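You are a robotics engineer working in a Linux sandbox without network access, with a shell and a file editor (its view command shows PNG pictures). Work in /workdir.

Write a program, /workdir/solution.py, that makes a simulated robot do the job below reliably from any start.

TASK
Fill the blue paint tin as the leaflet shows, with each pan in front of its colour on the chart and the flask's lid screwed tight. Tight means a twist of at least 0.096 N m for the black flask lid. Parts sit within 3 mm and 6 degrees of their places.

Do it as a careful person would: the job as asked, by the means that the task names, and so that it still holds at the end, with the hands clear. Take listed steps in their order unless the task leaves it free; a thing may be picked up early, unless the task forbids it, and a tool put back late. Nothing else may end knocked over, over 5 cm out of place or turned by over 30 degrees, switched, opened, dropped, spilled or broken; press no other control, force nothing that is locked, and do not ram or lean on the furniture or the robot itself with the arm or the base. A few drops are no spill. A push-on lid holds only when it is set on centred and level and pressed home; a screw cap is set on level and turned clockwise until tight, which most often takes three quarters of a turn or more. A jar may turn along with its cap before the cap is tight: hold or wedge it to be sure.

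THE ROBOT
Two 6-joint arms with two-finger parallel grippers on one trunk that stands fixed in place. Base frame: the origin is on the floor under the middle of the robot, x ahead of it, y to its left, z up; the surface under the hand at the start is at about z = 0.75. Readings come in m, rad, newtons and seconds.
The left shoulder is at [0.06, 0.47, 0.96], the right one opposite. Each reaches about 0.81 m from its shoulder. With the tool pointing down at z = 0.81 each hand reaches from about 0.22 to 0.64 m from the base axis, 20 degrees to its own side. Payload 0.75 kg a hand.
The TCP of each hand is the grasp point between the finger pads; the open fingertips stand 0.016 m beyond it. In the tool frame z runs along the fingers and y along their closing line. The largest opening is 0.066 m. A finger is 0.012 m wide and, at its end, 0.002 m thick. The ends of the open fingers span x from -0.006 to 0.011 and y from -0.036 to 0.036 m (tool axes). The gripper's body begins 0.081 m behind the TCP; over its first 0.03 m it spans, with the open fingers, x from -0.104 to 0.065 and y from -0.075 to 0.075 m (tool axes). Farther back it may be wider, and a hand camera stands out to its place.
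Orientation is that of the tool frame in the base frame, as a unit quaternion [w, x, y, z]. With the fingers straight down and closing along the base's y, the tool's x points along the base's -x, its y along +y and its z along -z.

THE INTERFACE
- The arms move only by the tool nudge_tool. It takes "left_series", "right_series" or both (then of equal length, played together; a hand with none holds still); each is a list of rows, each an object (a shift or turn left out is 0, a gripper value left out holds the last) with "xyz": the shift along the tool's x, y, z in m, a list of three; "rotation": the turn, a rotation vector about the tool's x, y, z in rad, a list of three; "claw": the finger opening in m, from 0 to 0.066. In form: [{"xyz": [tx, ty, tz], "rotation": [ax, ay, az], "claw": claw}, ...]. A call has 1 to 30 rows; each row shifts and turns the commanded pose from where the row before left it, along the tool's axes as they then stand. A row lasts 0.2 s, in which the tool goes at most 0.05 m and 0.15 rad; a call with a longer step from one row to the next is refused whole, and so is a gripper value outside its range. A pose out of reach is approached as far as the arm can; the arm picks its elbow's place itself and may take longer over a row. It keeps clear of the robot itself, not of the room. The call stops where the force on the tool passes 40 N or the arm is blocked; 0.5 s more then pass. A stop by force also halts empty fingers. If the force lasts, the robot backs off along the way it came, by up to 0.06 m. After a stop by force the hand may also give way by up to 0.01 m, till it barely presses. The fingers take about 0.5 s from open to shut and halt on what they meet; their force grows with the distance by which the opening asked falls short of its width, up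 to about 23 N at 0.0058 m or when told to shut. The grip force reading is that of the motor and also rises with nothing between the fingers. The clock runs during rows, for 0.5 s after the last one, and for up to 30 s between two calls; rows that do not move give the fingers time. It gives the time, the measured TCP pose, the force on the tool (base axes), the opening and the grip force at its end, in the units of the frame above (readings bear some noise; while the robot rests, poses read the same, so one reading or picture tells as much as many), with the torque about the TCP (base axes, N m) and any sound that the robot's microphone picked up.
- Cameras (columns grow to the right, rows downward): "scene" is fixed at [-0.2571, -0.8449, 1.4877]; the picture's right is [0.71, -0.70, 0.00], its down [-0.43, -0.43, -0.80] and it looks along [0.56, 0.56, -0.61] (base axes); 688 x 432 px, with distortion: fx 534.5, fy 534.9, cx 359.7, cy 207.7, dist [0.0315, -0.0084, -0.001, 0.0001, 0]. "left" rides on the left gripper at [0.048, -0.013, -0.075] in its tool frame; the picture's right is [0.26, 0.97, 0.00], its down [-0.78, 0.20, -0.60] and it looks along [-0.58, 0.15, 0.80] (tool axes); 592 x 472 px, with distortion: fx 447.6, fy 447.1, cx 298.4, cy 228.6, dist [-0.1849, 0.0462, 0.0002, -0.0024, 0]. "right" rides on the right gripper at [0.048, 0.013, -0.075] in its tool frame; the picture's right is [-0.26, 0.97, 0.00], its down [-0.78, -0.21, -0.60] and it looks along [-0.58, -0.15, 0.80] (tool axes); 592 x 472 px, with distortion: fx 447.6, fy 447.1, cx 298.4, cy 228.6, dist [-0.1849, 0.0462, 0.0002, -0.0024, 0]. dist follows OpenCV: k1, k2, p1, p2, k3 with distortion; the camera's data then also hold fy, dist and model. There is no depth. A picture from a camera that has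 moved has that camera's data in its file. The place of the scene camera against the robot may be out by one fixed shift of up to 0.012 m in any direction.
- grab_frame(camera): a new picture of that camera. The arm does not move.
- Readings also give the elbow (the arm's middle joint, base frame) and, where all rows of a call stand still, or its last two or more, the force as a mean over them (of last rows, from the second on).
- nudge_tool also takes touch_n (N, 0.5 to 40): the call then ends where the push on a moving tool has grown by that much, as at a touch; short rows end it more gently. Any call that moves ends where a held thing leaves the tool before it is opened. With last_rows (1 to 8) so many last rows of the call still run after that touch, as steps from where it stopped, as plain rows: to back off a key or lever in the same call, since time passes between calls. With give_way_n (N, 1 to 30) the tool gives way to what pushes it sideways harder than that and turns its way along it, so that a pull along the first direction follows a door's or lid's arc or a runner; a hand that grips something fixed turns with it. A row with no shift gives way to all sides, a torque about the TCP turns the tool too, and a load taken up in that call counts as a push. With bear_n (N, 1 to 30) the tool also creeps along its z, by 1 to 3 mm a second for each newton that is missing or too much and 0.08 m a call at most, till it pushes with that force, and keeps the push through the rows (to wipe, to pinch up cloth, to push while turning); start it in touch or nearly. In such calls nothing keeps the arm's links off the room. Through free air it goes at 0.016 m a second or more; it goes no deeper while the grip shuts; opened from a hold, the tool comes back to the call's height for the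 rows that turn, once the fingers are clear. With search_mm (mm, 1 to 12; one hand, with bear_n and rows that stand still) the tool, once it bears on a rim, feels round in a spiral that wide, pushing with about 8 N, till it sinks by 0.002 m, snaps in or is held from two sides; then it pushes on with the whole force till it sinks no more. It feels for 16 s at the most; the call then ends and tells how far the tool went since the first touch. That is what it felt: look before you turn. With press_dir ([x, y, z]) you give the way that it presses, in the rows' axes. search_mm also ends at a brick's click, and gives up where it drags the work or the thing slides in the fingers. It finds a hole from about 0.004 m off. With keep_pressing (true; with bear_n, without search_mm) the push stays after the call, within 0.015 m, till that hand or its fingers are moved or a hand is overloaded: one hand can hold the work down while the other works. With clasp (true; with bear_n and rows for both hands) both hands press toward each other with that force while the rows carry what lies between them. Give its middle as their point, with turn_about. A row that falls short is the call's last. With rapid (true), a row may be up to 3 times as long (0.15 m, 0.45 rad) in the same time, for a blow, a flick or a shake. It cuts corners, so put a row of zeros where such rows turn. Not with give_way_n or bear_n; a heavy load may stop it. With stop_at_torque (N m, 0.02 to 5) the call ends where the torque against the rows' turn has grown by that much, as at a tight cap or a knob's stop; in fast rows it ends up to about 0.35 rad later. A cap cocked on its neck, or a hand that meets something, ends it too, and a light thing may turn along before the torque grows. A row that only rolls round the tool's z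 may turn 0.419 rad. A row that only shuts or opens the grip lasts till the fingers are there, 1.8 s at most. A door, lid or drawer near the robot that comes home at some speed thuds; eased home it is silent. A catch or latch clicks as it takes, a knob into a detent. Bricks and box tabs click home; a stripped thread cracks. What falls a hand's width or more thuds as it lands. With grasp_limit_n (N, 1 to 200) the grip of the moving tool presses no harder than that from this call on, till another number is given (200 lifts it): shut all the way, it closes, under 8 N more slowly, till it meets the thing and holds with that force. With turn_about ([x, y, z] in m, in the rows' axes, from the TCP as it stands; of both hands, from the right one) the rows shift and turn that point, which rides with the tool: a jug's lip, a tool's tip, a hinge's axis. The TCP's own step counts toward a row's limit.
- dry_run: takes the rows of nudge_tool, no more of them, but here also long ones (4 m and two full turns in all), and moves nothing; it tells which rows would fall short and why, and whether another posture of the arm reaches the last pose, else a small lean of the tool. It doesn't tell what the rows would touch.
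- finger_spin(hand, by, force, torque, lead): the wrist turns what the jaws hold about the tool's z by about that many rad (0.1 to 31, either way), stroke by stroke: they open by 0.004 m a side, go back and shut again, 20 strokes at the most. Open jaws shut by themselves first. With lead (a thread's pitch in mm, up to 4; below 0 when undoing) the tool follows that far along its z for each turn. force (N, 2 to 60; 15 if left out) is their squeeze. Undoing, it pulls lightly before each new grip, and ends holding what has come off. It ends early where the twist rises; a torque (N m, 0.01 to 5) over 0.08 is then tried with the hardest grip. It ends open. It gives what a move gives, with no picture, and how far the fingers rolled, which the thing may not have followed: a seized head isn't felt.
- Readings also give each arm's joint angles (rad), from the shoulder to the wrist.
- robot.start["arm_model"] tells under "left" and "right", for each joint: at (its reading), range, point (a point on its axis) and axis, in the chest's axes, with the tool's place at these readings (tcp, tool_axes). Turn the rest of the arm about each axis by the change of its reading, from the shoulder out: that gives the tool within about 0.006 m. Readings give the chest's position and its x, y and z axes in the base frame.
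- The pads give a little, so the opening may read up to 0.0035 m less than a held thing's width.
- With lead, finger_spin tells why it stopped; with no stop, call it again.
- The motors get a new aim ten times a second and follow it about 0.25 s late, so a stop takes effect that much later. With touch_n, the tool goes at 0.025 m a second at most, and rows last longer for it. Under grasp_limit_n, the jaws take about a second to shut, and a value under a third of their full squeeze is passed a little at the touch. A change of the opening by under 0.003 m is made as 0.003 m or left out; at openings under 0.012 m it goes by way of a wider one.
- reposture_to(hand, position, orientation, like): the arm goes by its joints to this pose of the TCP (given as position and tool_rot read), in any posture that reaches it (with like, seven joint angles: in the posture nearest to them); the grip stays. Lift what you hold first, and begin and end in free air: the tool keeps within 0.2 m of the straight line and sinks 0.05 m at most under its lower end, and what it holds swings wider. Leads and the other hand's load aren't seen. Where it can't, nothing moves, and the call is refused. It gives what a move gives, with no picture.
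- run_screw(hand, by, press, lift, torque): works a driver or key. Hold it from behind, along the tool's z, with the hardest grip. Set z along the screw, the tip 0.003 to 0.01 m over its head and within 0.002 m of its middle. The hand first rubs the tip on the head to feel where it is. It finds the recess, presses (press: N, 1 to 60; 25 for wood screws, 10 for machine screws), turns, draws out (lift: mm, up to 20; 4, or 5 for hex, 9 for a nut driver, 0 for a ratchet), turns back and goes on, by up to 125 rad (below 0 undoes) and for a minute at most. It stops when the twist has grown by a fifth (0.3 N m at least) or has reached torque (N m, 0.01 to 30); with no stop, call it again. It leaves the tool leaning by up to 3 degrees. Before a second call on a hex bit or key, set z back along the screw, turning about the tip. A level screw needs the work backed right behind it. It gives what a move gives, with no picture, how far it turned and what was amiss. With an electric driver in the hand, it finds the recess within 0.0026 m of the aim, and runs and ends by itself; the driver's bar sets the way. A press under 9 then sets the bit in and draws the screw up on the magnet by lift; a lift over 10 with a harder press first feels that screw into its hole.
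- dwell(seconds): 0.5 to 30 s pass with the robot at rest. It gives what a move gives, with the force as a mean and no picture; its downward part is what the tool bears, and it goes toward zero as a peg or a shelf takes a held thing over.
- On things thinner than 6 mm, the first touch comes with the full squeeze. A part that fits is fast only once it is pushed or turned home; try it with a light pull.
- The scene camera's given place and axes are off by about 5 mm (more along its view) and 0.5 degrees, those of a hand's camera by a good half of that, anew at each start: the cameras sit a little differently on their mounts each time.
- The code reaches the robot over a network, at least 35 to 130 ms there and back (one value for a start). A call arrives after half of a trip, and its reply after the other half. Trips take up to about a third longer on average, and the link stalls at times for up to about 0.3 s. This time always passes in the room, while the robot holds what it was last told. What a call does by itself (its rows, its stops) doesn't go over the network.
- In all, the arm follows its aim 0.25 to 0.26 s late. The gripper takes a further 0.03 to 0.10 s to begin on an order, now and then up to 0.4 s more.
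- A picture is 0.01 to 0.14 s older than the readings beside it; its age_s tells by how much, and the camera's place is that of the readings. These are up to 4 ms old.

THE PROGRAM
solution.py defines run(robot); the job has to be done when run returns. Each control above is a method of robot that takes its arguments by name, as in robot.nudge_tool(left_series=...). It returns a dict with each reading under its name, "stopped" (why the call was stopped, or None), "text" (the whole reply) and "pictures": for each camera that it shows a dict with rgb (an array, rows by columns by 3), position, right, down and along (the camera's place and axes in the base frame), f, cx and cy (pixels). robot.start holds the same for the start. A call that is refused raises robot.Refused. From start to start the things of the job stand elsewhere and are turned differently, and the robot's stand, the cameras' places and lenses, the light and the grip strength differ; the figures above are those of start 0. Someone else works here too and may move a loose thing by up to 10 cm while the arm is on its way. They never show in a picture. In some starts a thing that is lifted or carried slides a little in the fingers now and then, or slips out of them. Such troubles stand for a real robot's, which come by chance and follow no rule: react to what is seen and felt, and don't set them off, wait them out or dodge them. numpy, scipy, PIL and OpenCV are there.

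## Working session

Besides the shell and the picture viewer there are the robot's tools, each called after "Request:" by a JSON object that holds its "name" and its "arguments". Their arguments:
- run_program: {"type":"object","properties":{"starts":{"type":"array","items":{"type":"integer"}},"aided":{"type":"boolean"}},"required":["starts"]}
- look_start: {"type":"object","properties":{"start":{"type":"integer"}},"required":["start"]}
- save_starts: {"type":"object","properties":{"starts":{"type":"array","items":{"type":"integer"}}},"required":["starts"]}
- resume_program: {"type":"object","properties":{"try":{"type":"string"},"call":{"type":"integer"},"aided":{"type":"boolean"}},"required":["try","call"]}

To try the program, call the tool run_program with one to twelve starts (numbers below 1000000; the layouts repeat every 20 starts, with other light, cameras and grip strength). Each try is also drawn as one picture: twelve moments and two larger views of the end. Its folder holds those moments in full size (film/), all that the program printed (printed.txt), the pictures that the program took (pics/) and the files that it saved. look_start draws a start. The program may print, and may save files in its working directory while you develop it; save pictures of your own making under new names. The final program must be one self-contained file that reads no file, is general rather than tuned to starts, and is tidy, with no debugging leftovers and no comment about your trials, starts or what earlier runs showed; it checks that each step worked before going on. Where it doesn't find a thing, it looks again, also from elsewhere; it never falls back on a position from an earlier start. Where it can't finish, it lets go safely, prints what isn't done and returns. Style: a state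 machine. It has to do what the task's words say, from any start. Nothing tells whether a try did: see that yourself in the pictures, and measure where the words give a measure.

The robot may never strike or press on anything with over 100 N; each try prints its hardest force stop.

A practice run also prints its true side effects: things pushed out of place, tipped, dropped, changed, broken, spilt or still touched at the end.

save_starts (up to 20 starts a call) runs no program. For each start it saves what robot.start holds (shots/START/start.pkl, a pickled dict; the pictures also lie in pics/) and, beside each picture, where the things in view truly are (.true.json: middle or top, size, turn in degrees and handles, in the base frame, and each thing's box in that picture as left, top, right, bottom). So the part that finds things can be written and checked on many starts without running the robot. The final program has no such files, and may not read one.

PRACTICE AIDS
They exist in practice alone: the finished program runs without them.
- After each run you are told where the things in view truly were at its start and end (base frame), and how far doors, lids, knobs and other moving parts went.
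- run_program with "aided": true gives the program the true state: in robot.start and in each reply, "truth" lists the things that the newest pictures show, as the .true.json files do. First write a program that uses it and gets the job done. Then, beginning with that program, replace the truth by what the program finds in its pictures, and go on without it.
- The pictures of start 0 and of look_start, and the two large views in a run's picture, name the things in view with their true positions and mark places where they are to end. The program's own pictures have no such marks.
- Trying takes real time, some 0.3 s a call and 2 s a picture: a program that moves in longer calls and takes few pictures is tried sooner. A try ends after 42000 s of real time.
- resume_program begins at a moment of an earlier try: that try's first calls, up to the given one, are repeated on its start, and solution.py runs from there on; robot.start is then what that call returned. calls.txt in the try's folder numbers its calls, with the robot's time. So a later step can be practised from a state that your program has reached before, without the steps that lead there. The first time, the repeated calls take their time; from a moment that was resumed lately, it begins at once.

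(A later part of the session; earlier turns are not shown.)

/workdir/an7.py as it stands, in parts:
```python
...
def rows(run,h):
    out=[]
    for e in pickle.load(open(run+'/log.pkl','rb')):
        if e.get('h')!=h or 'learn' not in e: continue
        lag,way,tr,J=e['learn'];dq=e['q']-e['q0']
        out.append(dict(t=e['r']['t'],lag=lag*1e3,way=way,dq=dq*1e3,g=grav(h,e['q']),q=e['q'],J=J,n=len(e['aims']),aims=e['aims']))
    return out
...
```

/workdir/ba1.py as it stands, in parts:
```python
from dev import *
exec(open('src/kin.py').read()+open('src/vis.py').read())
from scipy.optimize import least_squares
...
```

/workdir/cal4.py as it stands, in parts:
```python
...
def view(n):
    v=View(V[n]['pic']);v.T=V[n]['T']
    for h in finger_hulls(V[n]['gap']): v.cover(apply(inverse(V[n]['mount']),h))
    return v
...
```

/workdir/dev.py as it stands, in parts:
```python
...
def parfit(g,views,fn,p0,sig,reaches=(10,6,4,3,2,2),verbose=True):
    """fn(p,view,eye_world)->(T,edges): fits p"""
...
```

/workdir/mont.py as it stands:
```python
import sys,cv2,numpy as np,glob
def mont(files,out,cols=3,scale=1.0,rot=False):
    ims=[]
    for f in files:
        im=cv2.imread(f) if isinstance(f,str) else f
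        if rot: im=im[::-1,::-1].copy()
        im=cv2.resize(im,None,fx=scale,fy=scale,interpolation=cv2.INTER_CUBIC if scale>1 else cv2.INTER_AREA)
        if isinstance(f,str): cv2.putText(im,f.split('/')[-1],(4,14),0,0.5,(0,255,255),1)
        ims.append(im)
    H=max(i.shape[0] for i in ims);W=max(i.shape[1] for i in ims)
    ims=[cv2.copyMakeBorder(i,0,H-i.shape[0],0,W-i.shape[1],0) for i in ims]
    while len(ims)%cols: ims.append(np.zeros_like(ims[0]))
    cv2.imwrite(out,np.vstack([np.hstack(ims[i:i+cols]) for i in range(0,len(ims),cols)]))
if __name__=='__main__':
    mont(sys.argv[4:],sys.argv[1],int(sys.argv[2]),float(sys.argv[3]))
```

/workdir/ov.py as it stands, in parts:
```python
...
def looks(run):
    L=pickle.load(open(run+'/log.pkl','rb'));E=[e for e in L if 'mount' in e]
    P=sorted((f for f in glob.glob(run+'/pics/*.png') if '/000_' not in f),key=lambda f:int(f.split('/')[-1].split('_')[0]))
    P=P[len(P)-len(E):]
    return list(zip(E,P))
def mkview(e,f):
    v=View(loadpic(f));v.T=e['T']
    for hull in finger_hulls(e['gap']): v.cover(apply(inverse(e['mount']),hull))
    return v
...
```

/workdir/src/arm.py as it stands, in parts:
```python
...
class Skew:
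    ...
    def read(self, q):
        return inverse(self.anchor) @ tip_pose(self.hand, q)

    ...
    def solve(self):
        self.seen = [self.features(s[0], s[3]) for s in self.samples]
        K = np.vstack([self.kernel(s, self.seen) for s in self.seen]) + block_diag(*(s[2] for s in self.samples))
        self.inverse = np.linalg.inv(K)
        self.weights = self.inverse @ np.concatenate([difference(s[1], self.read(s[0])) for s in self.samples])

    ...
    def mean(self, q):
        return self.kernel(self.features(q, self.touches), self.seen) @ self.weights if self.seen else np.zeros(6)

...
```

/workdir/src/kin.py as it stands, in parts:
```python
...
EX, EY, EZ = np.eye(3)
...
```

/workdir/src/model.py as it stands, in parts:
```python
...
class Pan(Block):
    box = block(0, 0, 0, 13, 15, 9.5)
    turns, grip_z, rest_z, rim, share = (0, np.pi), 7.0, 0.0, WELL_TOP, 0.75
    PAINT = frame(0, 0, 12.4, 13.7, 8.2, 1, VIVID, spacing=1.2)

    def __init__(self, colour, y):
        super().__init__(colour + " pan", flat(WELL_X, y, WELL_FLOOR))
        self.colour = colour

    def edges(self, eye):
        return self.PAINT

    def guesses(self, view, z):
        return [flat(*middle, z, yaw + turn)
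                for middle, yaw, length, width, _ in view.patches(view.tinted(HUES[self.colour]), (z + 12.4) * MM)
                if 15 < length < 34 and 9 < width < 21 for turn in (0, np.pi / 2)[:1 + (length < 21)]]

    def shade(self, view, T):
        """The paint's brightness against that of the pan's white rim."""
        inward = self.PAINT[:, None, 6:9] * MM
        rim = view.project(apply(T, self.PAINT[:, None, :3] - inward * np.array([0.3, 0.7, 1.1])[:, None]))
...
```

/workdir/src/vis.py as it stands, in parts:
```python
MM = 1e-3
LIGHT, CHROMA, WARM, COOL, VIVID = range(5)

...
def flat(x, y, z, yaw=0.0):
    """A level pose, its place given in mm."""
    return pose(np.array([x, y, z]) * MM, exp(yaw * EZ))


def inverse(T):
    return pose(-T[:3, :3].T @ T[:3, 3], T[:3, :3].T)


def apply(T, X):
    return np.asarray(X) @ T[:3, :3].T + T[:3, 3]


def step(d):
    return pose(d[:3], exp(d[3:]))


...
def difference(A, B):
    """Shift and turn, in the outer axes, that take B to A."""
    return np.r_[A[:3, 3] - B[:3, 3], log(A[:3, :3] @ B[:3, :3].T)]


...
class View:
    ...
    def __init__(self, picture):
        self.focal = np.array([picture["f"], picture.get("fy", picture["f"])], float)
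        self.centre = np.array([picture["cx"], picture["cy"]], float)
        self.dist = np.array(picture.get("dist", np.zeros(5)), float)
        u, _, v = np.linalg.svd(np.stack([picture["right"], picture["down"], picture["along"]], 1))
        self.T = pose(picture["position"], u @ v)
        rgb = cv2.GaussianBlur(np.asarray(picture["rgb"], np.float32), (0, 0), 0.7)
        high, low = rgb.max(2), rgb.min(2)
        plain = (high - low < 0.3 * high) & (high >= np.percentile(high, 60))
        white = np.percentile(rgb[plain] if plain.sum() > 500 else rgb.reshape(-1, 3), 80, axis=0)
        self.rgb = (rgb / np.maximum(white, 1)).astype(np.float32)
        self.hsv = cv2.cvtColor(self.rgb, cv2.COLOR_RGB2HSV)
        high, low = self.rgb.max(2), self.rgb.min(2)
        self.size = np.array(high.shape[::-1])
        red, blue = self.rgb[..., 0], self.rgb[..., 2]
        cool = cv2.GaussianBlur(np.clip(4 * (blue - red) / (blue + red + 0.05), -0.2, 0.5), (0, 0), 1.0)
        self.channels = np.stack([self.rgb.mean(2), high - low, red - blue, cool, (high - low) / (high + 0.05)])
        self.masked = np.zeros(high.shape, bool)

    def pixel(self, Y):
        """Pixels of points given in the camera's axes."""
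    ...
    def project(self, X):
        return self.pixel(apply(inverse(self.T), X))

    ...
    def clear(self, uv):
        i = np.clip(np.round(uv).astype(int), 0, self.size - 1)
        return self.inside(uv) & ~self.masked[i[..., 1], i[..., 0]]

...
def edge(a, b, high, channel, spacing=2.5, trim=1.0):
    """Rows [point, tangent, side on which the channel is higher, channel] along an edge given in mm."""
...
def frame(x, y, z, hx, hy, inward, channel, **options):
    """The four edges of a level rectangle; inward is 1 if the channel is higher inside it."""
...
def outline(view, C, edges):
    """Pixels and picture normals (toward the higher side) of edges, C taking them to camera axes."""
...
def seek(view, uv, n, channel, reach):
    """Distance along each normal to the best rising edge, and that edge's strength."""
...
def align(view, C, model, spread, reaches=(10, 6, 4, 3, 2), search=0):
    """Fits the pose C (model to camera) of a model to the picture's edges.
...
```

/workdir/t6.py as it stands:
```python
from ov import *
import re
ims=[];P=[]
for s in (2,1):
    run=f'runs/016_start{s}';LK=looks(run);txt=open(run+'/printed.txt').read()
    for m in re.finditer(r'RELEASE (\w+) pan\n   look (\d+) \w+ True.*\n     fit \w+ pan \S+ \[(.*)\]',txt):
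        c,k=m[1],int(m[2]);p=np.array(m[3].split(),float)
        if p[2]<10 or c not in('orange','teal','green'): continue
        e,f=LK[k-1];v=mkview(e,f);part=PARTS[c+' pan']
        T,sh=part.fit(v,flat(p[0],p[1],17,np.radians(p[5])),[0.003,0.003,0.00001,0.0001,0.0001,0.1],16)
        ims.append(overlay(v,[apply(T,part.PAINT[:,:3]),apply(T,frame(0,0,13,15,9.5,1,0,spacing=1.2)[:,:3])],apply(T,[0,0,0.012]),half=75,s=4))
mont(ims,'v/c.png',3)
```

View /workdir/v/c.png

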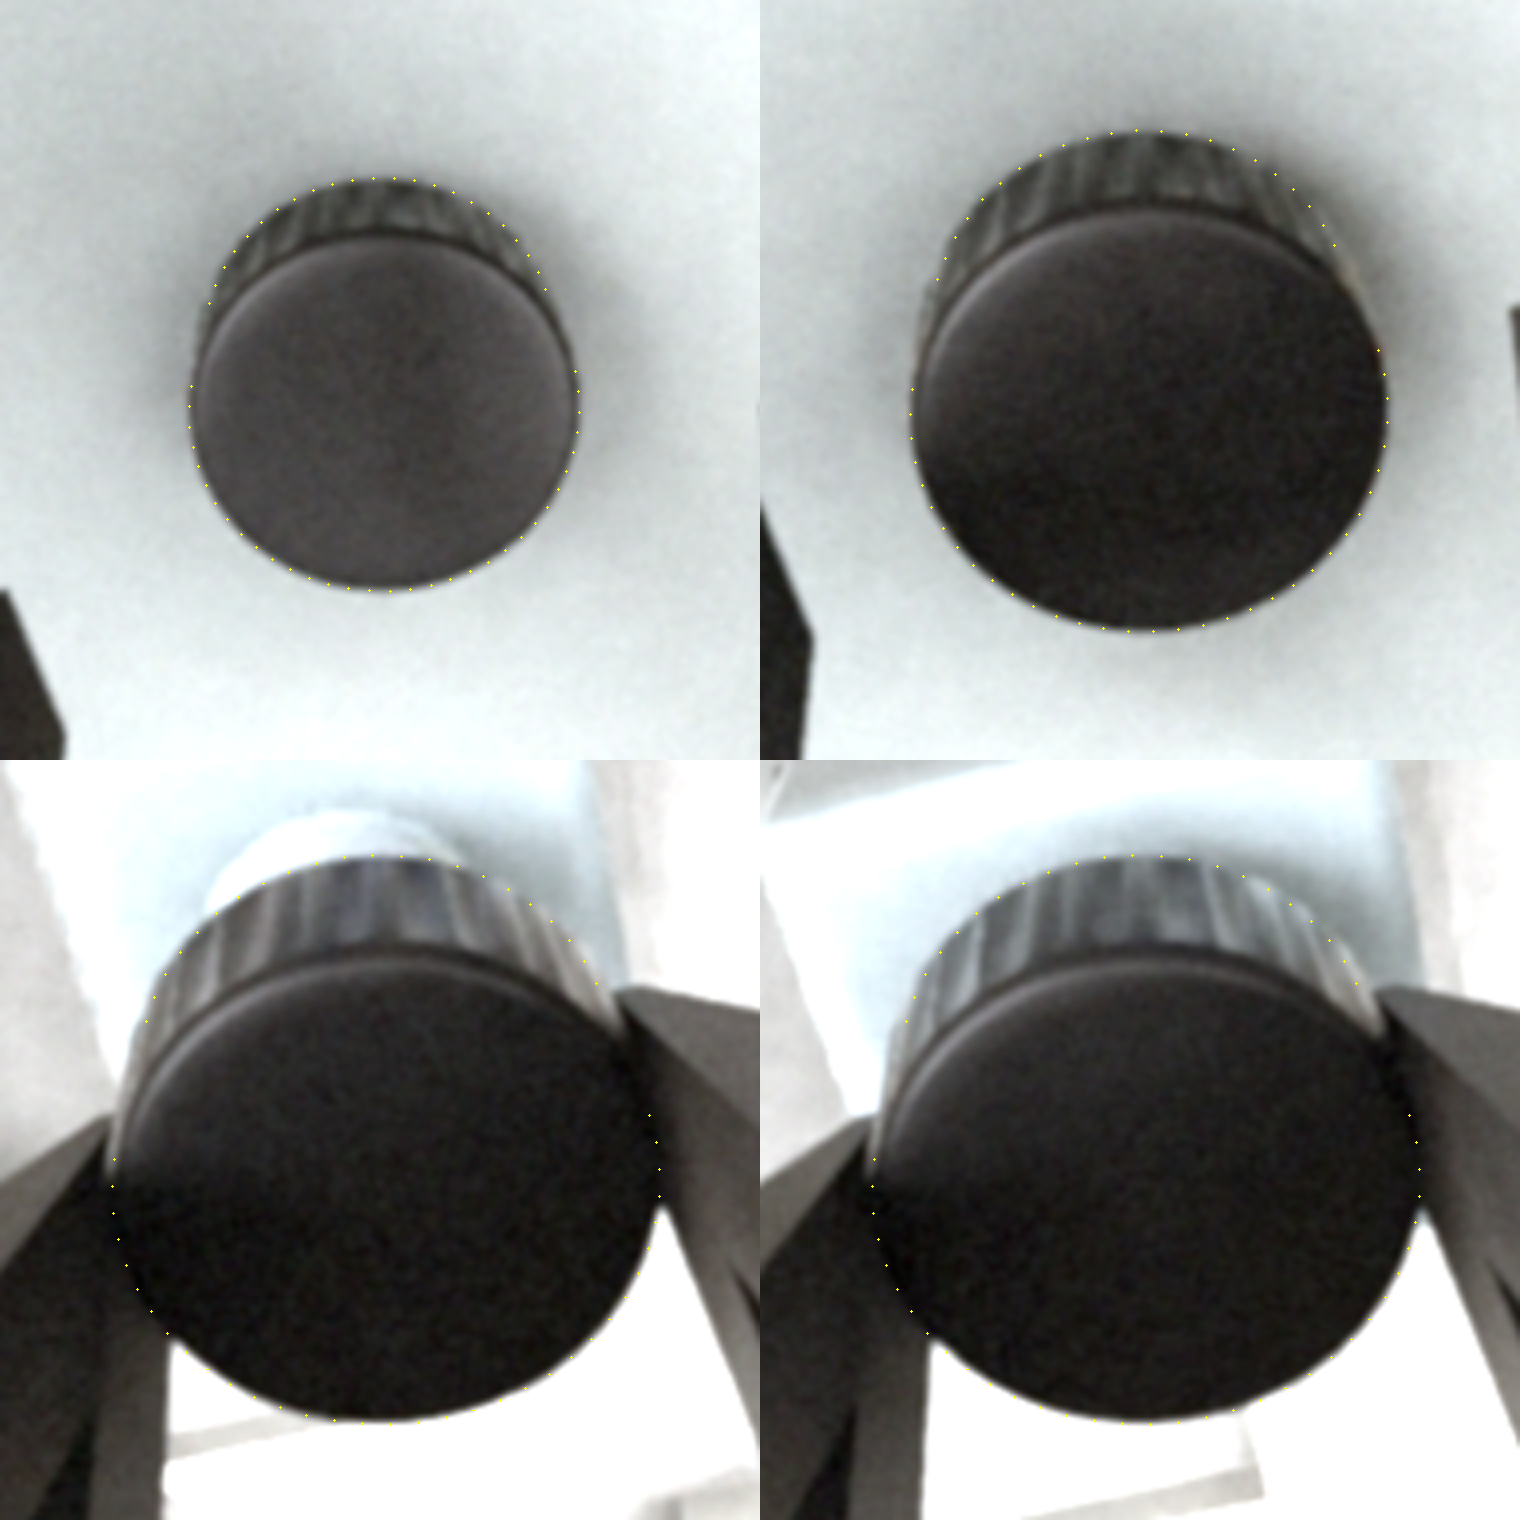

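```bash
cd /workdir && sed -i 's/T,sh=part.fit(v,flat(p\[0\],p\[1\],17,np.radians(p\[5\])),\[0.003,0.003,0.00001,0.0001,0.0001,0.1\],16)/T=v.T@align(v,inverse(v.T)@flat(p[0],p[1],17,np.radians(p[5])),part.edges,[0.003,0.003,0.00001,0.0001,0.0001,0.1],(8,5,3,2,2),16).C/' t6.py && python3 t6.py
```

```text
(no output)
```

View /workdir/v/c.png

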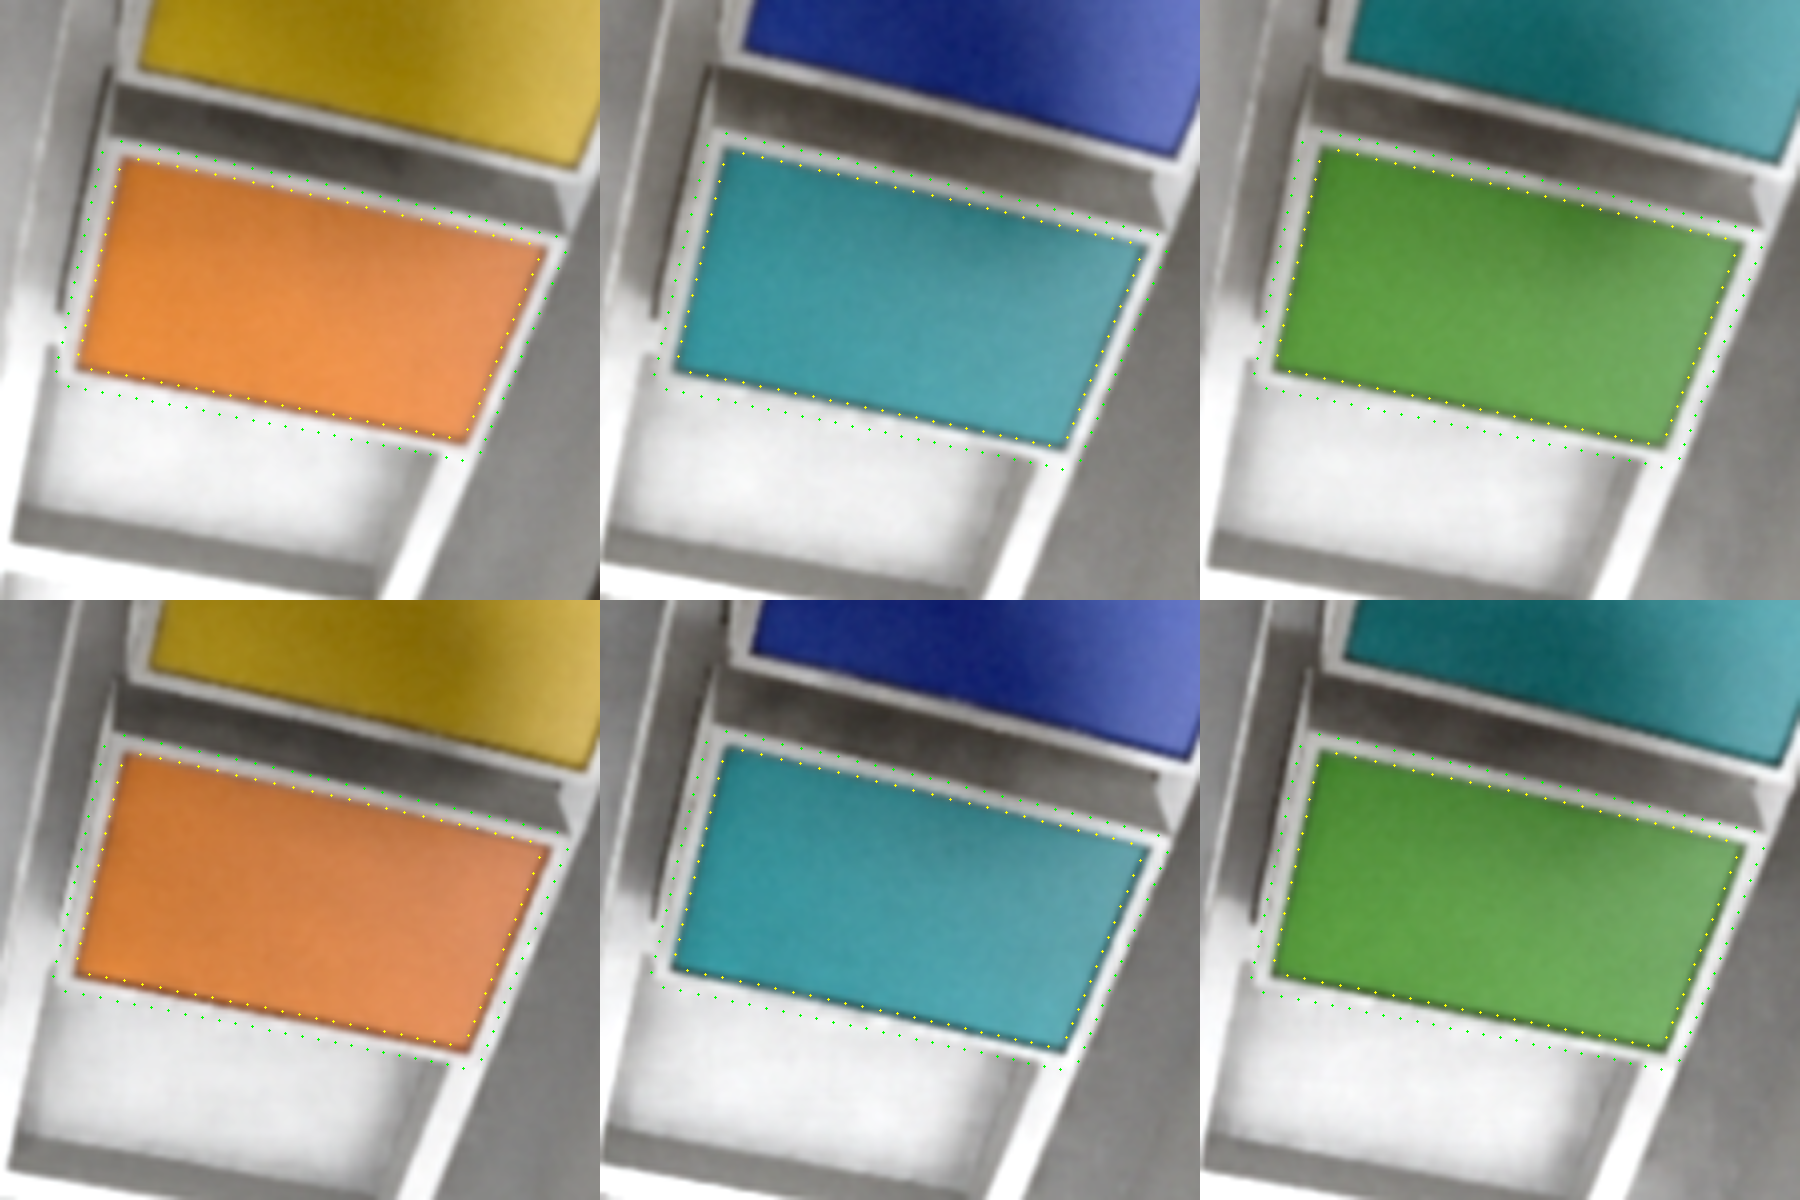

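```bash
cd /workdir && cat > t7.py <<'E'
from ov import *
import re
np.set_printoptions(precision=2,suppress=True,linewidth=220)
D=[]
for s in (2,4,1):
    run=f'runs/016_start{s}';LK=looks(run);txt=open(run+'/printed.txt').read()
    for m in re.finditer(r'(RELEASE \w+ pan\n|PICK \w+ pan\n|move 10 .*\n)   look (\d+) \w+ True.*\n     fit (\w+) pan 1.0 \[(.*)\]\n(.*)',txt):
        c,k=m[3],int(m[2]);p=np.array(m[4].split(),float)
        e,f=LK[k-1]
        if e['held'] is not None: continue
        v=mkview(e,f)
        z0=17 if p[2]>10 else 0
        D.append((s,c,v,flat(p[0],p[1],z0,np.radians(p[5])),m[1][:4]))
print(len(D))
def model(p,eye,ch):
    a,b,zt,zb=p[:4];rows=[]
    for s in(-1,1):
        z=zb if s*eye[0]>a*MM else zt
        rows.append(edge((s*a,-7.2,z),(s*a,7.2,z),-s*EX,ch,spacing=1.2,trim=0))
        z=zb if s*eye[1]>b*MM else zt
        rows.append(edge((-12.7,s*b,z),(12.7,s*b,z),-s*EY,ch,spacing=1.2,trim=0))
    return np.vstack(rows)
for ch in (VIVID,CHROMA):
    def fn(p,i,eye):
        d=p[4+3*i:7+3*i];T=D[i][3]@flat(d[0],d[1],0,d[2]/20)
        return T,model(p,apply(inverse(T),eye),ch)
    p=parfit(globals(),[d[2] for d in D],fn,[13.7,8.2,12.6,12.2]+[0,0,0]*len(D),[1,1,1,1]+[3,3,1]*len(D),reaches=(6,3,2),verbose=False)
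    print(ch,p[:4])
    res={}
    for i,(s,c,v,T0,kind) in enumerate(D):
        T,_=fn(p,i,v.T[:3,3]);o=[]
        for tilt in (0.004,0.1):
            F=align(v,inverse(v.T)@T,lambda eye:model(p,eye,ch),[0.003]*3+[tilt,tilt,0.1],(5,3,2,2));o.append(difference(v.T@F.C,T)*[1e3,1e3,1e3,57,57,57])
        res.setdefault(c,[]).append((s,kind,round(T0[2,3]*1e3),o[0][2],o[1][2],o[1][3],o[1][4]))
    for c in res:
        print(c.ljust(7),' | '.join('%d%s%2d %4.1f %4.1f %4.1f'%(r[0],r[1][0],*r[2:6]) for r in res[c]))
E
time python3 t7.py
```

```text
69
4 [13.82  8.31 12.28 12.37]
yellow  2P 0  0.1 -0.1  0.5 | 2m 0 -0.1 -0.2  0.4 | 2R 0 -0.2 -0.4  0.7 | 2P 0  0.5  0.5 -0.2 | 2m 0  0.6  0.5 -0.4 | 2R17  0.5  0.4 -0.3 | 4R 0  0.4  0.3  0.5 | 4P 0  0.2  0.1 -0.3 | 4m 0  0.2  0.0 -0.5 | 4R17  0.6  0.6 -0.2 | 1P 0  1.0  0.7  1.0 | 1R17  0.8  0.7  0.3
orange  2R 0  0.8  0.7 -0.7 | 2R17  0.7  0.6 -0.5 | 4R17  1.0  0.9 -0.6 | 1P 0  1.7  1.5 -0.9 | 1m 0  1.3  1.0 -1.0 | 1R17  1.4  1.3 -0.7
red     2P 0 -0.5 -0.5 -0.1 | 2m 0 -0.5 -0.5  0.1 | 2R17 -0.1 -0.0 -0.3 | 4P 0  0.4  0.4  0.0 | 4m 0  0.3  0.2  0.1 | 4R 0 -0.1 -0.2  0.1 | 4P 0 -0.2 -0.2 -0.1 | 4m 0 -0.1 -0.2 -0.3 | 4R17  0.4  0.4 -0.0 | 1P 0  0.6  0.5  0.3 | 1m 0  0.3  0.2  0.2 | 1R17  0.5  0.5 -0.1
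purple  2P 0 -0.3 -0.2  0.2 | 2m 0 -0.4 -0.5 -0.1 | 2R17 -0.1 -0.0  0.2 | 4P 0 -0.4 -0.3  0.1 | 4R17 -0.0 -0.0  0.1 | 1P 0  0.2  0.1 -0.3 | 1m 0  0.0 -0.2 -0.5 | 1R17  0.6  0.6 -0.1
blue    2P 0 -0.9 -0.8 -0.3 | 2m 0 -0.7 -0.7 -0.2 | 2R17 -0.5 -0.4 -0.7 | 4P 0 -0.7 -0.6 -0.4 | 4m 0 -0.6 -0.4 -0.7 | 4R 0 -0.8 -0.6 -0.7 | 4P 0 -0.5 -0.4  0.3 | 4m 0 -0.1 -0.2  0.0 | 4R17  0.1  0.1  0.2 | 1P 0  0.0  0.0 -0.1 | 1m 0 -0.1 -0.1 -0.4 | 1R17  0.1  0.1 -0.4
teal    2P 0 -0.4 -0.2  0.3 | 2m 0 -0.0 -0.2 -0.1 | 2R17 -0.4 -0.3  0.3 | 4R17 -0.0 -0.0  0.2 | 1R17  0.4  0.3 -0.0
green   2R17  0.2  0.2 -0.0 | 4R17  0.3  0.3 -0.0 | 1P 0  0.5  0.3 -0.5 | 1m 0  0.4  0.1 -0.7 | 1R17  0.7  0.7 -0.2
brown   2P 0 -1.5 -1.2 -0.8 | 2m 0 -1.0 -0.9 -0.5 | 2R17 -1.0 -0.9 -0.7 | 4P 0 -0.4 -0.3 -0.3 | 4m 0 -0.5 -0.6  0.1 | 4R17 -0.2 -0.1 -0.5 | 1P 0 -0.1 -0.0 -0.2 | 1m 0 -0.2 -0.2 -0.1 | 1R17 -0.2 -0.1 -0.5
1 [13.79  8.28 12.17 12.32]
yellow  2P 0 -0.3 -0.4  0.2 | 2m 0 -0.3 -0.4  0.3 | 2R 0 -0.6 -0.6  0.4 | 2P 0  0.3  0.3  0.0 | 2m 0  0.4  0.3 -0.3 | 2R17  0.3  0.3 -0.1 | 4R 0  0.1 -0.0  0.1 | 4P 0 -0.1 -0.2 -0.0 | 4m 0  0.0 -0.1 -0.3 | 4R17  0.4  0.4 -0.0 | 1P 0  0.4  0.3  0.4 | 1R17  0.4  0.4 -0.1
orange  2R 0  0.8  0.6 -0.7 | 2R17  0.6  0.6 -0.3 | 4R17  0.9  0.7 -0.4 | 1P 0  1.4  1.3 -0.5 | 1m 0  1.2  0.8 -1.0 | 1R17  1.3  1.2 -0.4
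red     2P 0 -0.3 -0.3 -0.1 | 2m 0 -0.4 -0.4  0.1 | 2R17  0.1  0.1 -0.4 | 4P 0  0.6  0.6  0.1 | 4m 0  0.4  0.4  0.3 | 4R 0  0.1  0.0  0.2 | 4P 0  0.0 -0.0 -0.1 | 4m 0  0.0 -0.1 -0.3 | 4R17  0.5  0.5 -0.0 | 1P 0  0.7  0.7  0.1 | 1m 0  0.3  0.3  0.0 | 1R17  0.5  0.5 -0.1
purple  2P 0 -0.3 -0.3  0.2 | 2m 0 -0.9 -0.9 -0.0 | 2R17 -0.2 -0.1  0.2 | 4P 0 -0.4 -0.4  0.1 | 4R17 -0.1 -0.1  0.1 | 1P 0  0.2  0.1 -0.3 | 1m 0 -0.5 -0.7 -0.4 | 1R17  0.5  0.6  0.2
blue    2P 0 -1.0 -0.9 -0.3 | 2m 0 -0.8 -0.7 -0.3 | 2R17 -0.6 -0.4 -0.7 | 4P 0 -1.0 -0.9 -0.5 | 4m 0 -0.7 -0.5 -0.6 | 4R 0 -0.9 -0.8 -0.6 | 4P 0 -1.0 -0.8  0.5 | 4m 0 -0.4 -0.4  0.3 | 4R17 -0.1 -0.0  0.4 | 1P 0 -0.2 -0.2 -0.1 | 1m 0 -0.3 -0.2 -0.4 | 1R17 -0.2 -0.1 -0.5
teal    2P 0 -0.5 -0.3  0.4 | 2m 0 -0.1 -0.4 -0.2 | 2R17 -0.7 -0.7  0.3 | 4R17 -0.3 -0.3  0.2 | 1R17 -0.0  0.0  0.2
green   2R17  0.5  0.5 -0.1 | 4R17  0.6  0.6 -0.1 | 1P 0  0.8  0.6 -0.5 | 1m 0  0.6  0.2 -1.0 | 1R17  0.9  0.8 -0.1
brown   2P 0 -0.5 -0.4 -0.2 | 2m 0 -0.7 -0.7 -0.1 | 2R17 -0.3 -0.3 -0.1 | 4P 0  0.5  0.4  0.2 | 4m 0 -0.1 -0.2  0.4 | 4R17  0.4  0.4 -0.1 | 1P 0  0.6  0.6  0.2 | 1m 0 -0.3 -0.2 -0.2 | 1R17  0.2  0.3 -0.0
real	1m9.793s
user	1m7.833s
sys	0m1.087s
```

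```bash
cd /workdir && python3 - <<'E'
s=open('t7.py').read()
i=s.index('def model');
s=s[:i]+'''
for d in D: d[2].channels=np.concatenate([d[2].channels,[-d[2].rgb.min(2)]])
def model(p,eye,ch):
    a,b,zt,zb,g=p[:5];rows=[]
    for s in(-1,1):
        n=s*eye[0]>a*MM
        rows.append(edge((s*(a+n*g),-7.2,zb if n else zt),(s*(a+n*g),7.2,zb if n else zt),-s*EX,ch,spacing=1.2,trim=0))
        n=s*eye[1]>b*MM
        rows.append(edge((-12.7,s*(b+n*g),zb if n else zt),(12.7,s*(b+n*g),zb if n else zt),-s*EY,ch,spacing=1.2,trim=0))
    return np.vstack(rows)
def parfit2(ch,p,sig):
    Ts=[d[3] for d in D];p=np.array(p,float);p0=p.copy();sig=np.array(sig,float)
    for it in range(4):
        H=np.diag(1/sig**2);g=-(p-p0)/sig**2
        for i,d in enumerate(D):
            v=d[2];Ts[i]=T=v.T@align(v,inverse(v.T)@Ts[i],lambda eye:model(p,eye,ch),[0.003,0.003,1e-6,1e-5,1e-5,0.1],(4,2)).C
            eye=apply(inverse(T),v.T[:3,3]);e=model(p,eye,ch);C=inverse(v.T)@T;k=v.clear(v.pixel(apply(C,e[:,:3])))
            uv,n=outline(v,C,e[k]);off,st=seek(v,uv,n,e[k,9],3)
            J=[np.sum((v.project(apply(T,model(p+1e-3*u,eye,ch)[k,:3]))-uv)*n,1)/1e-3 for u in np.eye(len(p))]
            N=np.array([np.sum((v.project(apply(T@step(u*1e-5),e[k,:3]))-uv)*n,1)/1e-5 for u in np.eye(6)[[0,1,5]]]).T
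            w=np.sqrt(np.clip((st-0.012)/0.06,0,1)/(1+(off/0.8)**2)**2)
            J=np.array(J).T*w[:,None];N=N*w[:,None];J=J-N@np.linalg.lstsq(N,J,rcond=None)[0]
            H+=J.T@J;g+=J.T@(off*w)
        p+=np.linalg.solve(H,g)
    return p,Ts
for ch,sig in ((5,[1,1,1,1,1]),(5,[1,1,1,1,1e-4])):
    p,Ts=parfit2(ch,[13.85,8.35,12.4,12.4,0],sig)
    print(ch,p)
    res={}
    for i,(s,c,v,T0,kind) in enumerate(D):
        T=Ts[i];o=[]
        for tilt in (0.004,0.1):
            F=align(v,inverse(v.T)@T,lambda eye:model(p,eye,ch),[0.003]*3+[tilt,tilt,0.1],(5,3,2,2));o.append(difference(v.T@F.C,T)*[1e3,1e3,1e3,57,57,57])
        res.setdefault(c,[]).append((s,kind,round(T0[2,3]*1e3),o[0][2],o[1][2],o[1][3],o[1][4]))
    for c in res:
        print(c.ljust(7),' | '.join('%d%s%2d %4.1f %4.1f %4.1f'%(r[0],r[1][0],*r[2:6]) for r in res[c]))
'''
open('t8.py','w').write(s)
E
time python3 t8.py
```

```text
69
5 [13.95  8.41 11.99 12.15  0.16]
yellow  2P 0 -0.6 -0.4 -0.7 | 2m 0 -0.4 -0.3 -0.2 | 2R 0 -0.7 -0.6 -0.4 | 2P 0 -0.4 -0.3  0.3 | 2m 0 -0.1  0.4  0.6 | 2R17 -0.0 -0.1 -0.3 | 4R 0 -0.1 -0.0 -0.6 | 4P 0 -0.3 -0.1  0.5 | 4m 0  0.0 -0.0  0.1 | 4R17  0.2  0.2 -0.2 | 1P 0  0.2  0.3 -0.1 | 1R17  0.1  0.5 -0.4
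orange  2R 0 -0.2 -0.2 -0.3 | 2R17  0.1  0.0 -0.4 | 4R17  0.4  0.3 -0.5 | 1P 0  0.4  0.3 -0.5 | 1m 0  0.9  0.8 -0.2 | 1R17  0.7  0.5 -0.6
red     2P 0 -0.4 -0.4 -0.3 | 2m 0 -0.4 -0.4  0.0 | 2R17  0.2  0.2 -0.4 | 4P 0  0.2  0.3 -0.5 | 4m 0  0.3  0.3 -0.1 | 4R 0 -0.3 -0.2 -0.4 | 4P 0 -0.3 -0.2  0.4 | 4m 0 -0.1 -0.1  0.1 | 4R17  0.1  0.1 -0.2 | 1P 0  0.2  0.3 -0.4 | 1m 0  0.2  0.2 -0.1 | 1R17  0.1  0.0  0.1
purple  2P 0 -0.2 -0.2 -0.2 | 2m 0 -0.1  0.2 -0.0 | 2R17  0.2  0.1 -0.3 | 4P 0  0.2  0.3  0.4 | 4R17  0.2  0.1 -0.4 | 1P 0  0.3  0.3  0.1 | 1m 0  0.4  0.3 -0.1 | 1R17  0.5  0.4 -0.5
blue    2P 0 -0.6 -0.5 -0.4 | 2m 0 -0.3 -0.3 -0.0 | 2R17 -0.1  0.1 -0.5 | 4P 0 -0.4 -0.2 -0.7 | 4m 0 -0.1  0.0 -0.6 | 4R 0 -0.4 -0.3 -0.8 | 4P 0 -0.6 -0.6  0.0 | 4m 0 -0.1 -0.2 -0.3 | 4R17  0.2  0.1 -0.3 | 1P 0  0.0  0.2 -0.5 | 1m 0  0.1  0.1 -0.0 | 1R17  0.0 -0.0  0.1
teal    2P 0  0.4  0.5  0.5 | 2m 0  0.2  0.4 -0.0 | 2R17  0.0 -0.0 -0.3 | 4R17  0.3  0.2 -0.3 | 1R17  0.4  0.3 -0.4
green   2R17  0.2  0.1 -0.4 | 4R17  0.3  0.2 -0.4 | 1P 0  0.0 -0.1 -0.6 | 1m 0  0.0  0.3 -0.2 | 1R17  0.4  0.3 -0.5
brown   2P 0 -0.6 -0.4 -0.9 | 2m 0 -0.3 -0.3 -0.2 | 2R17 -0.1 -0.0 -0.4 | 4P 0  0.1  0.1 -0.3 | 4m 0 -0.1 -0.1  0.1 | 4R17 -0.1 -0.1  0.1 | 1P 0  0.2  0.3 -0.3 | 1m 0  0.2  0.2  0.0 | 1R17 -0.1 -0.2  0.2
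5 [13.98  8.48 12.04 12.19  0.  ]
yellow  2P 0 -0.8 -0.7 -0.3 | 2m 0 -0.6 -0.6  0.1 | 2R 0 -0.8 -0.9 -0.0 | 2P 0 -0.2  0.0  0.5 | 2m 0  0.1  0.2  0.4 | 2R17  0.1  0.1 -0.1 | 4R 0 -0.3 -0.3 -0.2 | 4P 0 -0.5 -0.4  0.3 | 4m 0 -0.2 -0.3 -0.1 | 4R17  0.4  0.4 -0.0 | 1P 0  0.0 -0.0  0.2 | 1R17  0.3  0.3 -0.1
orange  2R 0  0.0  0.1  0.1 | 2R17  0.3  0.3 -0.2 | 4R17  0.6  0.5 -0.2 | 1P 0  0.7  0.6 -0.2 | 1m 0  0.7  0.5 -0.5 | 1R17  0.9  0.8 -0.3
red     2P 0 -0.6 -0.6 -0.2 | 2m 0 -0.6 -0.5  0.1 | 2R17 -0.0  0.0 -0.3 | 4P 0 -0.1 -0.0 -0.2 | 4m 0  0.1  0.1  0.1 | 4R 0 -0.5 -0.4 -0.2 | 4P 0 -0.5 -0.5  0.2 | 4m 0 -0.3 -0.3 -0.1 | 4R17  0.3  0.3 -0.0 | 1P 0  0.0  0.0 -0.1 | 1m 0 -0.0 -0.0  0.1 | 1R17  0.3  0.3 -0.1
purple  2P 0  0.0  0.1  0.1 | 2m 0  0.1 -0.0 -0.3 | 2R17  0.4  0.4 -0.1 | 4P 0 -0.0 -0.0  0.1 | 4R17  0.4  0.4 -0.1 | 1P 0  0.1 -0.0 -0.3 | 1m 0  0.2  0.1 -0.4 | 1R17  0.7  0.6 -0.2
blue    2P 0 -0.8 -0.7 -0.2 | 2m 0 -0.5 -0.5  0.1 | 2R17 -0.3 -0.2 -0.4 | 4P 0 -0.6 -0.5 -0.3 | 4m 0 -0.3 -0.2 -0.3 | 4R 0 -0.6 -0.6 -0.4 | 4P 0 -0.3 -0.3  0.2 | 4m 0  0.1  0.0 -0.1 | 4R17  0.4  0.3 -0.1 | 1P 0 -0.2 -0.2 -0.1 | 1m 0 -0.0 -0.1  0.2 | 1R17  0.2  0.2 -0.1
teal    2P 0  0.2  0.2  0.1 | 2m 0  0.4  0.2 -0.4 | 2R17  0.2  0.3 -0.1 | 4R17  0.5  0.5 -0.1 | 1R17  0.6  0.5 -0.2
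green   2R17  0.4  0.4 -0.1 | 4R17  0.5  0.5 -0.1 | 1P 0  0.3  0.2 -0.2 | 1m 0  0.2  0.1 -0.5 | 1R17  0.6  0.6 -0.2
brown   2P 0 -0.8 -0.7 -0.5 | 2m 0 -0.5 -0.6  0.1 | 2R17 -0.3 -0.3 -0.2 | 4P 0 -0.1 -0.1 -0.0 | 4m 0 -0.2 -0.3  0.3 | 4R17  0.1  0.1 -0.1 | 1P 0  0.0 -0.0  0.1 | 1m 0  0.0 -0.0  0.3 | 1R17  0.1  0.1 -0.0
real	0m16.543s
user	0m15.293s
sys	0m0.941s
```

```bash
cd /workdir && python3 - <<'E'
import re
p='src/vis.py';s=open(p).read()
s=s.replace("LIGHT, CHROMA, WARM, COOL, VIVID = range(5)","LIGHT, CHROMA, WARM, COOL, VIVID, PALE = range(6)")
s=s.replace("self.channels = np.stack([self.rgb.mean(2), high - low, red - blue, cool, (high - low) / (high + 0.05)])","self.channels = np.stack([self.rgb.mean(2), high - low, red - blue, cool, (high - low) / (high + 0.05), low])")
open(p,'w').write(s)
p='src/model.py';s=open(p).read()
s=s.replace("    PAINT = frame(0, 0, 12.4, 13.7, 8.2, 1, VIVID, spacing=1.2)\n","    PAINT = frame(0, 0, 12.3, 13.8, 8.3, 1, VIVID, spacing=1.2)\n    BORDER = frame(0, 0, 12.1, 14.0, 8.5, -1, PALE, spacing=1.2)\n")
s=s.replace('''        return self.PAINT

''','''        return self.PAINT

    def fit(self, view, T, spread, search):
        """The paint is told by its colour; from close by the white border gives a truer outline."""
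        T, share = super().fit(view, T, spread, search)
        if T is not None and np.linalg.norm(T[:3, 3] - view.T[:3, 3]) < 0.19:
            T = view.T @ align(view, inverse(view.T) @ T, lambda eye: self.BORDER, spread, (3, 2)).C
        return T, share

''')
open(p,'w').write(s)
E
awk '/PLAN flask lid/{f=1} f' runs/016_start1/printed.txt | cut -c1-170 | head -80
```

```text
PLAN flask lid right cost 0.0 tilt 0 final
PICK flask lid
   look 89 right True [ 0.1 -0.   0.1  0.9 -0.1  0.3] t 473.8
     fit flask lid 0.98 [ 134.  -243.1    0.3    0.    -0.2    0. ]
     seen [('flask lid', [134, -243, 0])]
     move 10 [-0.   0.3 -1.  -2.5  0.8  4.4] q3 1.99
   look 90 right False [0. 0. 0. 0. 0. 0.] t 475.8
     fit flask lid 0.93 [ 134.  -242.7   -0.4    0.2   -0.2    0. ]
     move 10 [-1.4 -1.  -0.3 -5.8  6.3 -1.1] q3 2.00
     move 10 [ 0.8  0.3 -0.4  1.7 -1.1 -0.3] q3 2.00
     gap 26.9 held [-0.  -0.5  0.4 -0.1  0.   0. ]
CARRY flask lid
   look 91 right True [ 0.   0.1 -0.   0.2  0.1  0.1] t 483.6
     fit flask lid 0.84 [ -0.6 -92.1  51.7  -0.1  -0.   -0.1]
     fit flask lid 0.84 [ -0.6 -92.2  51.7  -0.7  -0.   -0.1]
CAP flask lid
     move 8 [ 0.6  0.8 -0.2  3.1 -0.7 -0.4] q3 1.94
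     move 8 [ 0.1  0.7 -0.3  3.1 -2.5  0.9] q3 1.95
   look 92 right True [ 0.1  0.   0.   0.   0.  -0.2] t 486.4
     fit flask lid 0.86 [  0.2 -92.   44.7   0.2  -0.1   0. ]
     fit flask lid 0.86 [  0.2 -92.   44.7  -0.1  -0.1   0. ]
     move 2 [ 1.1  3.6  5.2 12.7 -5.1 -2.1] q3 1.95
   look 93 right True [-0.2 -0.1  0.  -0.   0.   0. ] t 489.0
     fit flask lid 0.0 None
     fit flask lid 0.82 [  0.9 -90.8  38.2  -8.5  -0.3  -0.1]
TURN flask lid
     twists [19. 12.  8. 11. 14. 22. 26. 13. 25. 23. 22. 20. 20. 20.] 16 [ -0.1 -91.3  32.9   0.2  -0.1 170.1]
REGRIP flask lid
     move 10 [-0.2  0.6  0.1  1.1  1.6 -4.4] q3 1.95
   look 94 right True [-0.4 -0.3  0.  -0.1  0.1 -0.4] t 521.6
TURN flask lid
     twists [24. 19.  9. 11.  9.  9.  8.  8. 10.  8. 23. 19. 19. 24.] 30 [  0.4 -91.4  31.   -0.   -0.1 170.3]
REGRIP flask lid
     move 10 [ 0.3  0.9  1.   2.5 -3.5 -1. ] q3 1.95
   look 95 right True [-0.9 -0.5 -0.1 -0.   0.1 -2.9] t 553.9
TURN flask lid
     twists [22. 14. 18. 14.  6. 11.  9. 11. 14. 12.  6. 16. 24. 22.] 46 [   0.2  -90.    28.9   -0.1    0.7 -179.8]
REGRIP flask lid
     move 10 [ 0.3  1.2  1.2 -1.1 -3.1  1. ] q3 1.94
   look 96 right True [-1.  -1.   0.1  0.2 -0.1 -2.6] t 588.5
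TURN flask lid
     twists [22. 21. 11. 12. 13. 14. 12. 10. 11. 11. 19. 22. 41. 37.] 59 [  -0.2  -91.5   26.4   -0.1    0.4 -174.4]
RELEASE flask lid
   look 97 right True [ 0.4 -1.3  0.4 -1.2 -0.1  0.9] t 613.8
     fit flask lid 0.95 [   0.   -92.1   31.     0.1   -0.1 -174.4]
INSPECT None
   look 98 left True [-1.8 -1.5 -0.3 -2.   1.  -6.6] t 625.2
     fit yellow pan 1.0 [14.8 99.9 17.7  0.3 -0.2 -0. ]
     fit orange pan 1.0 [14.6 77.9 17.7  0.2 -0.3  0.1]
     fit red pan 1.0 [15.1 55.3 17.4  0.1 -0.1  0. ]
     fit purple pan 1.0 [15.1 32.4 17.1 -0.   0.   0.7]
     fit blue pan 1.0 [15.2 10.  17.4 -0.1 -0.1  0. ]
     fit teal pan 1.0 [ 15.1 -13.1  17.2  -0.   -0.1  -0.1]
     fit green pan 1.0 [ 15.2 -35.6  17.   -0.    0.    0.1]
     fit brown pan 1.0 [ 15.1 -58.5  16.8   0.2   0.1  -0.1]
     fit brush 1.0 [-25.1  29.3  24.5   0.   -0.   -0.1]
     fit flask lid 1.0 [ -0.3 -92.3  31.3   0.    0.    0. ]
FINISH None
```

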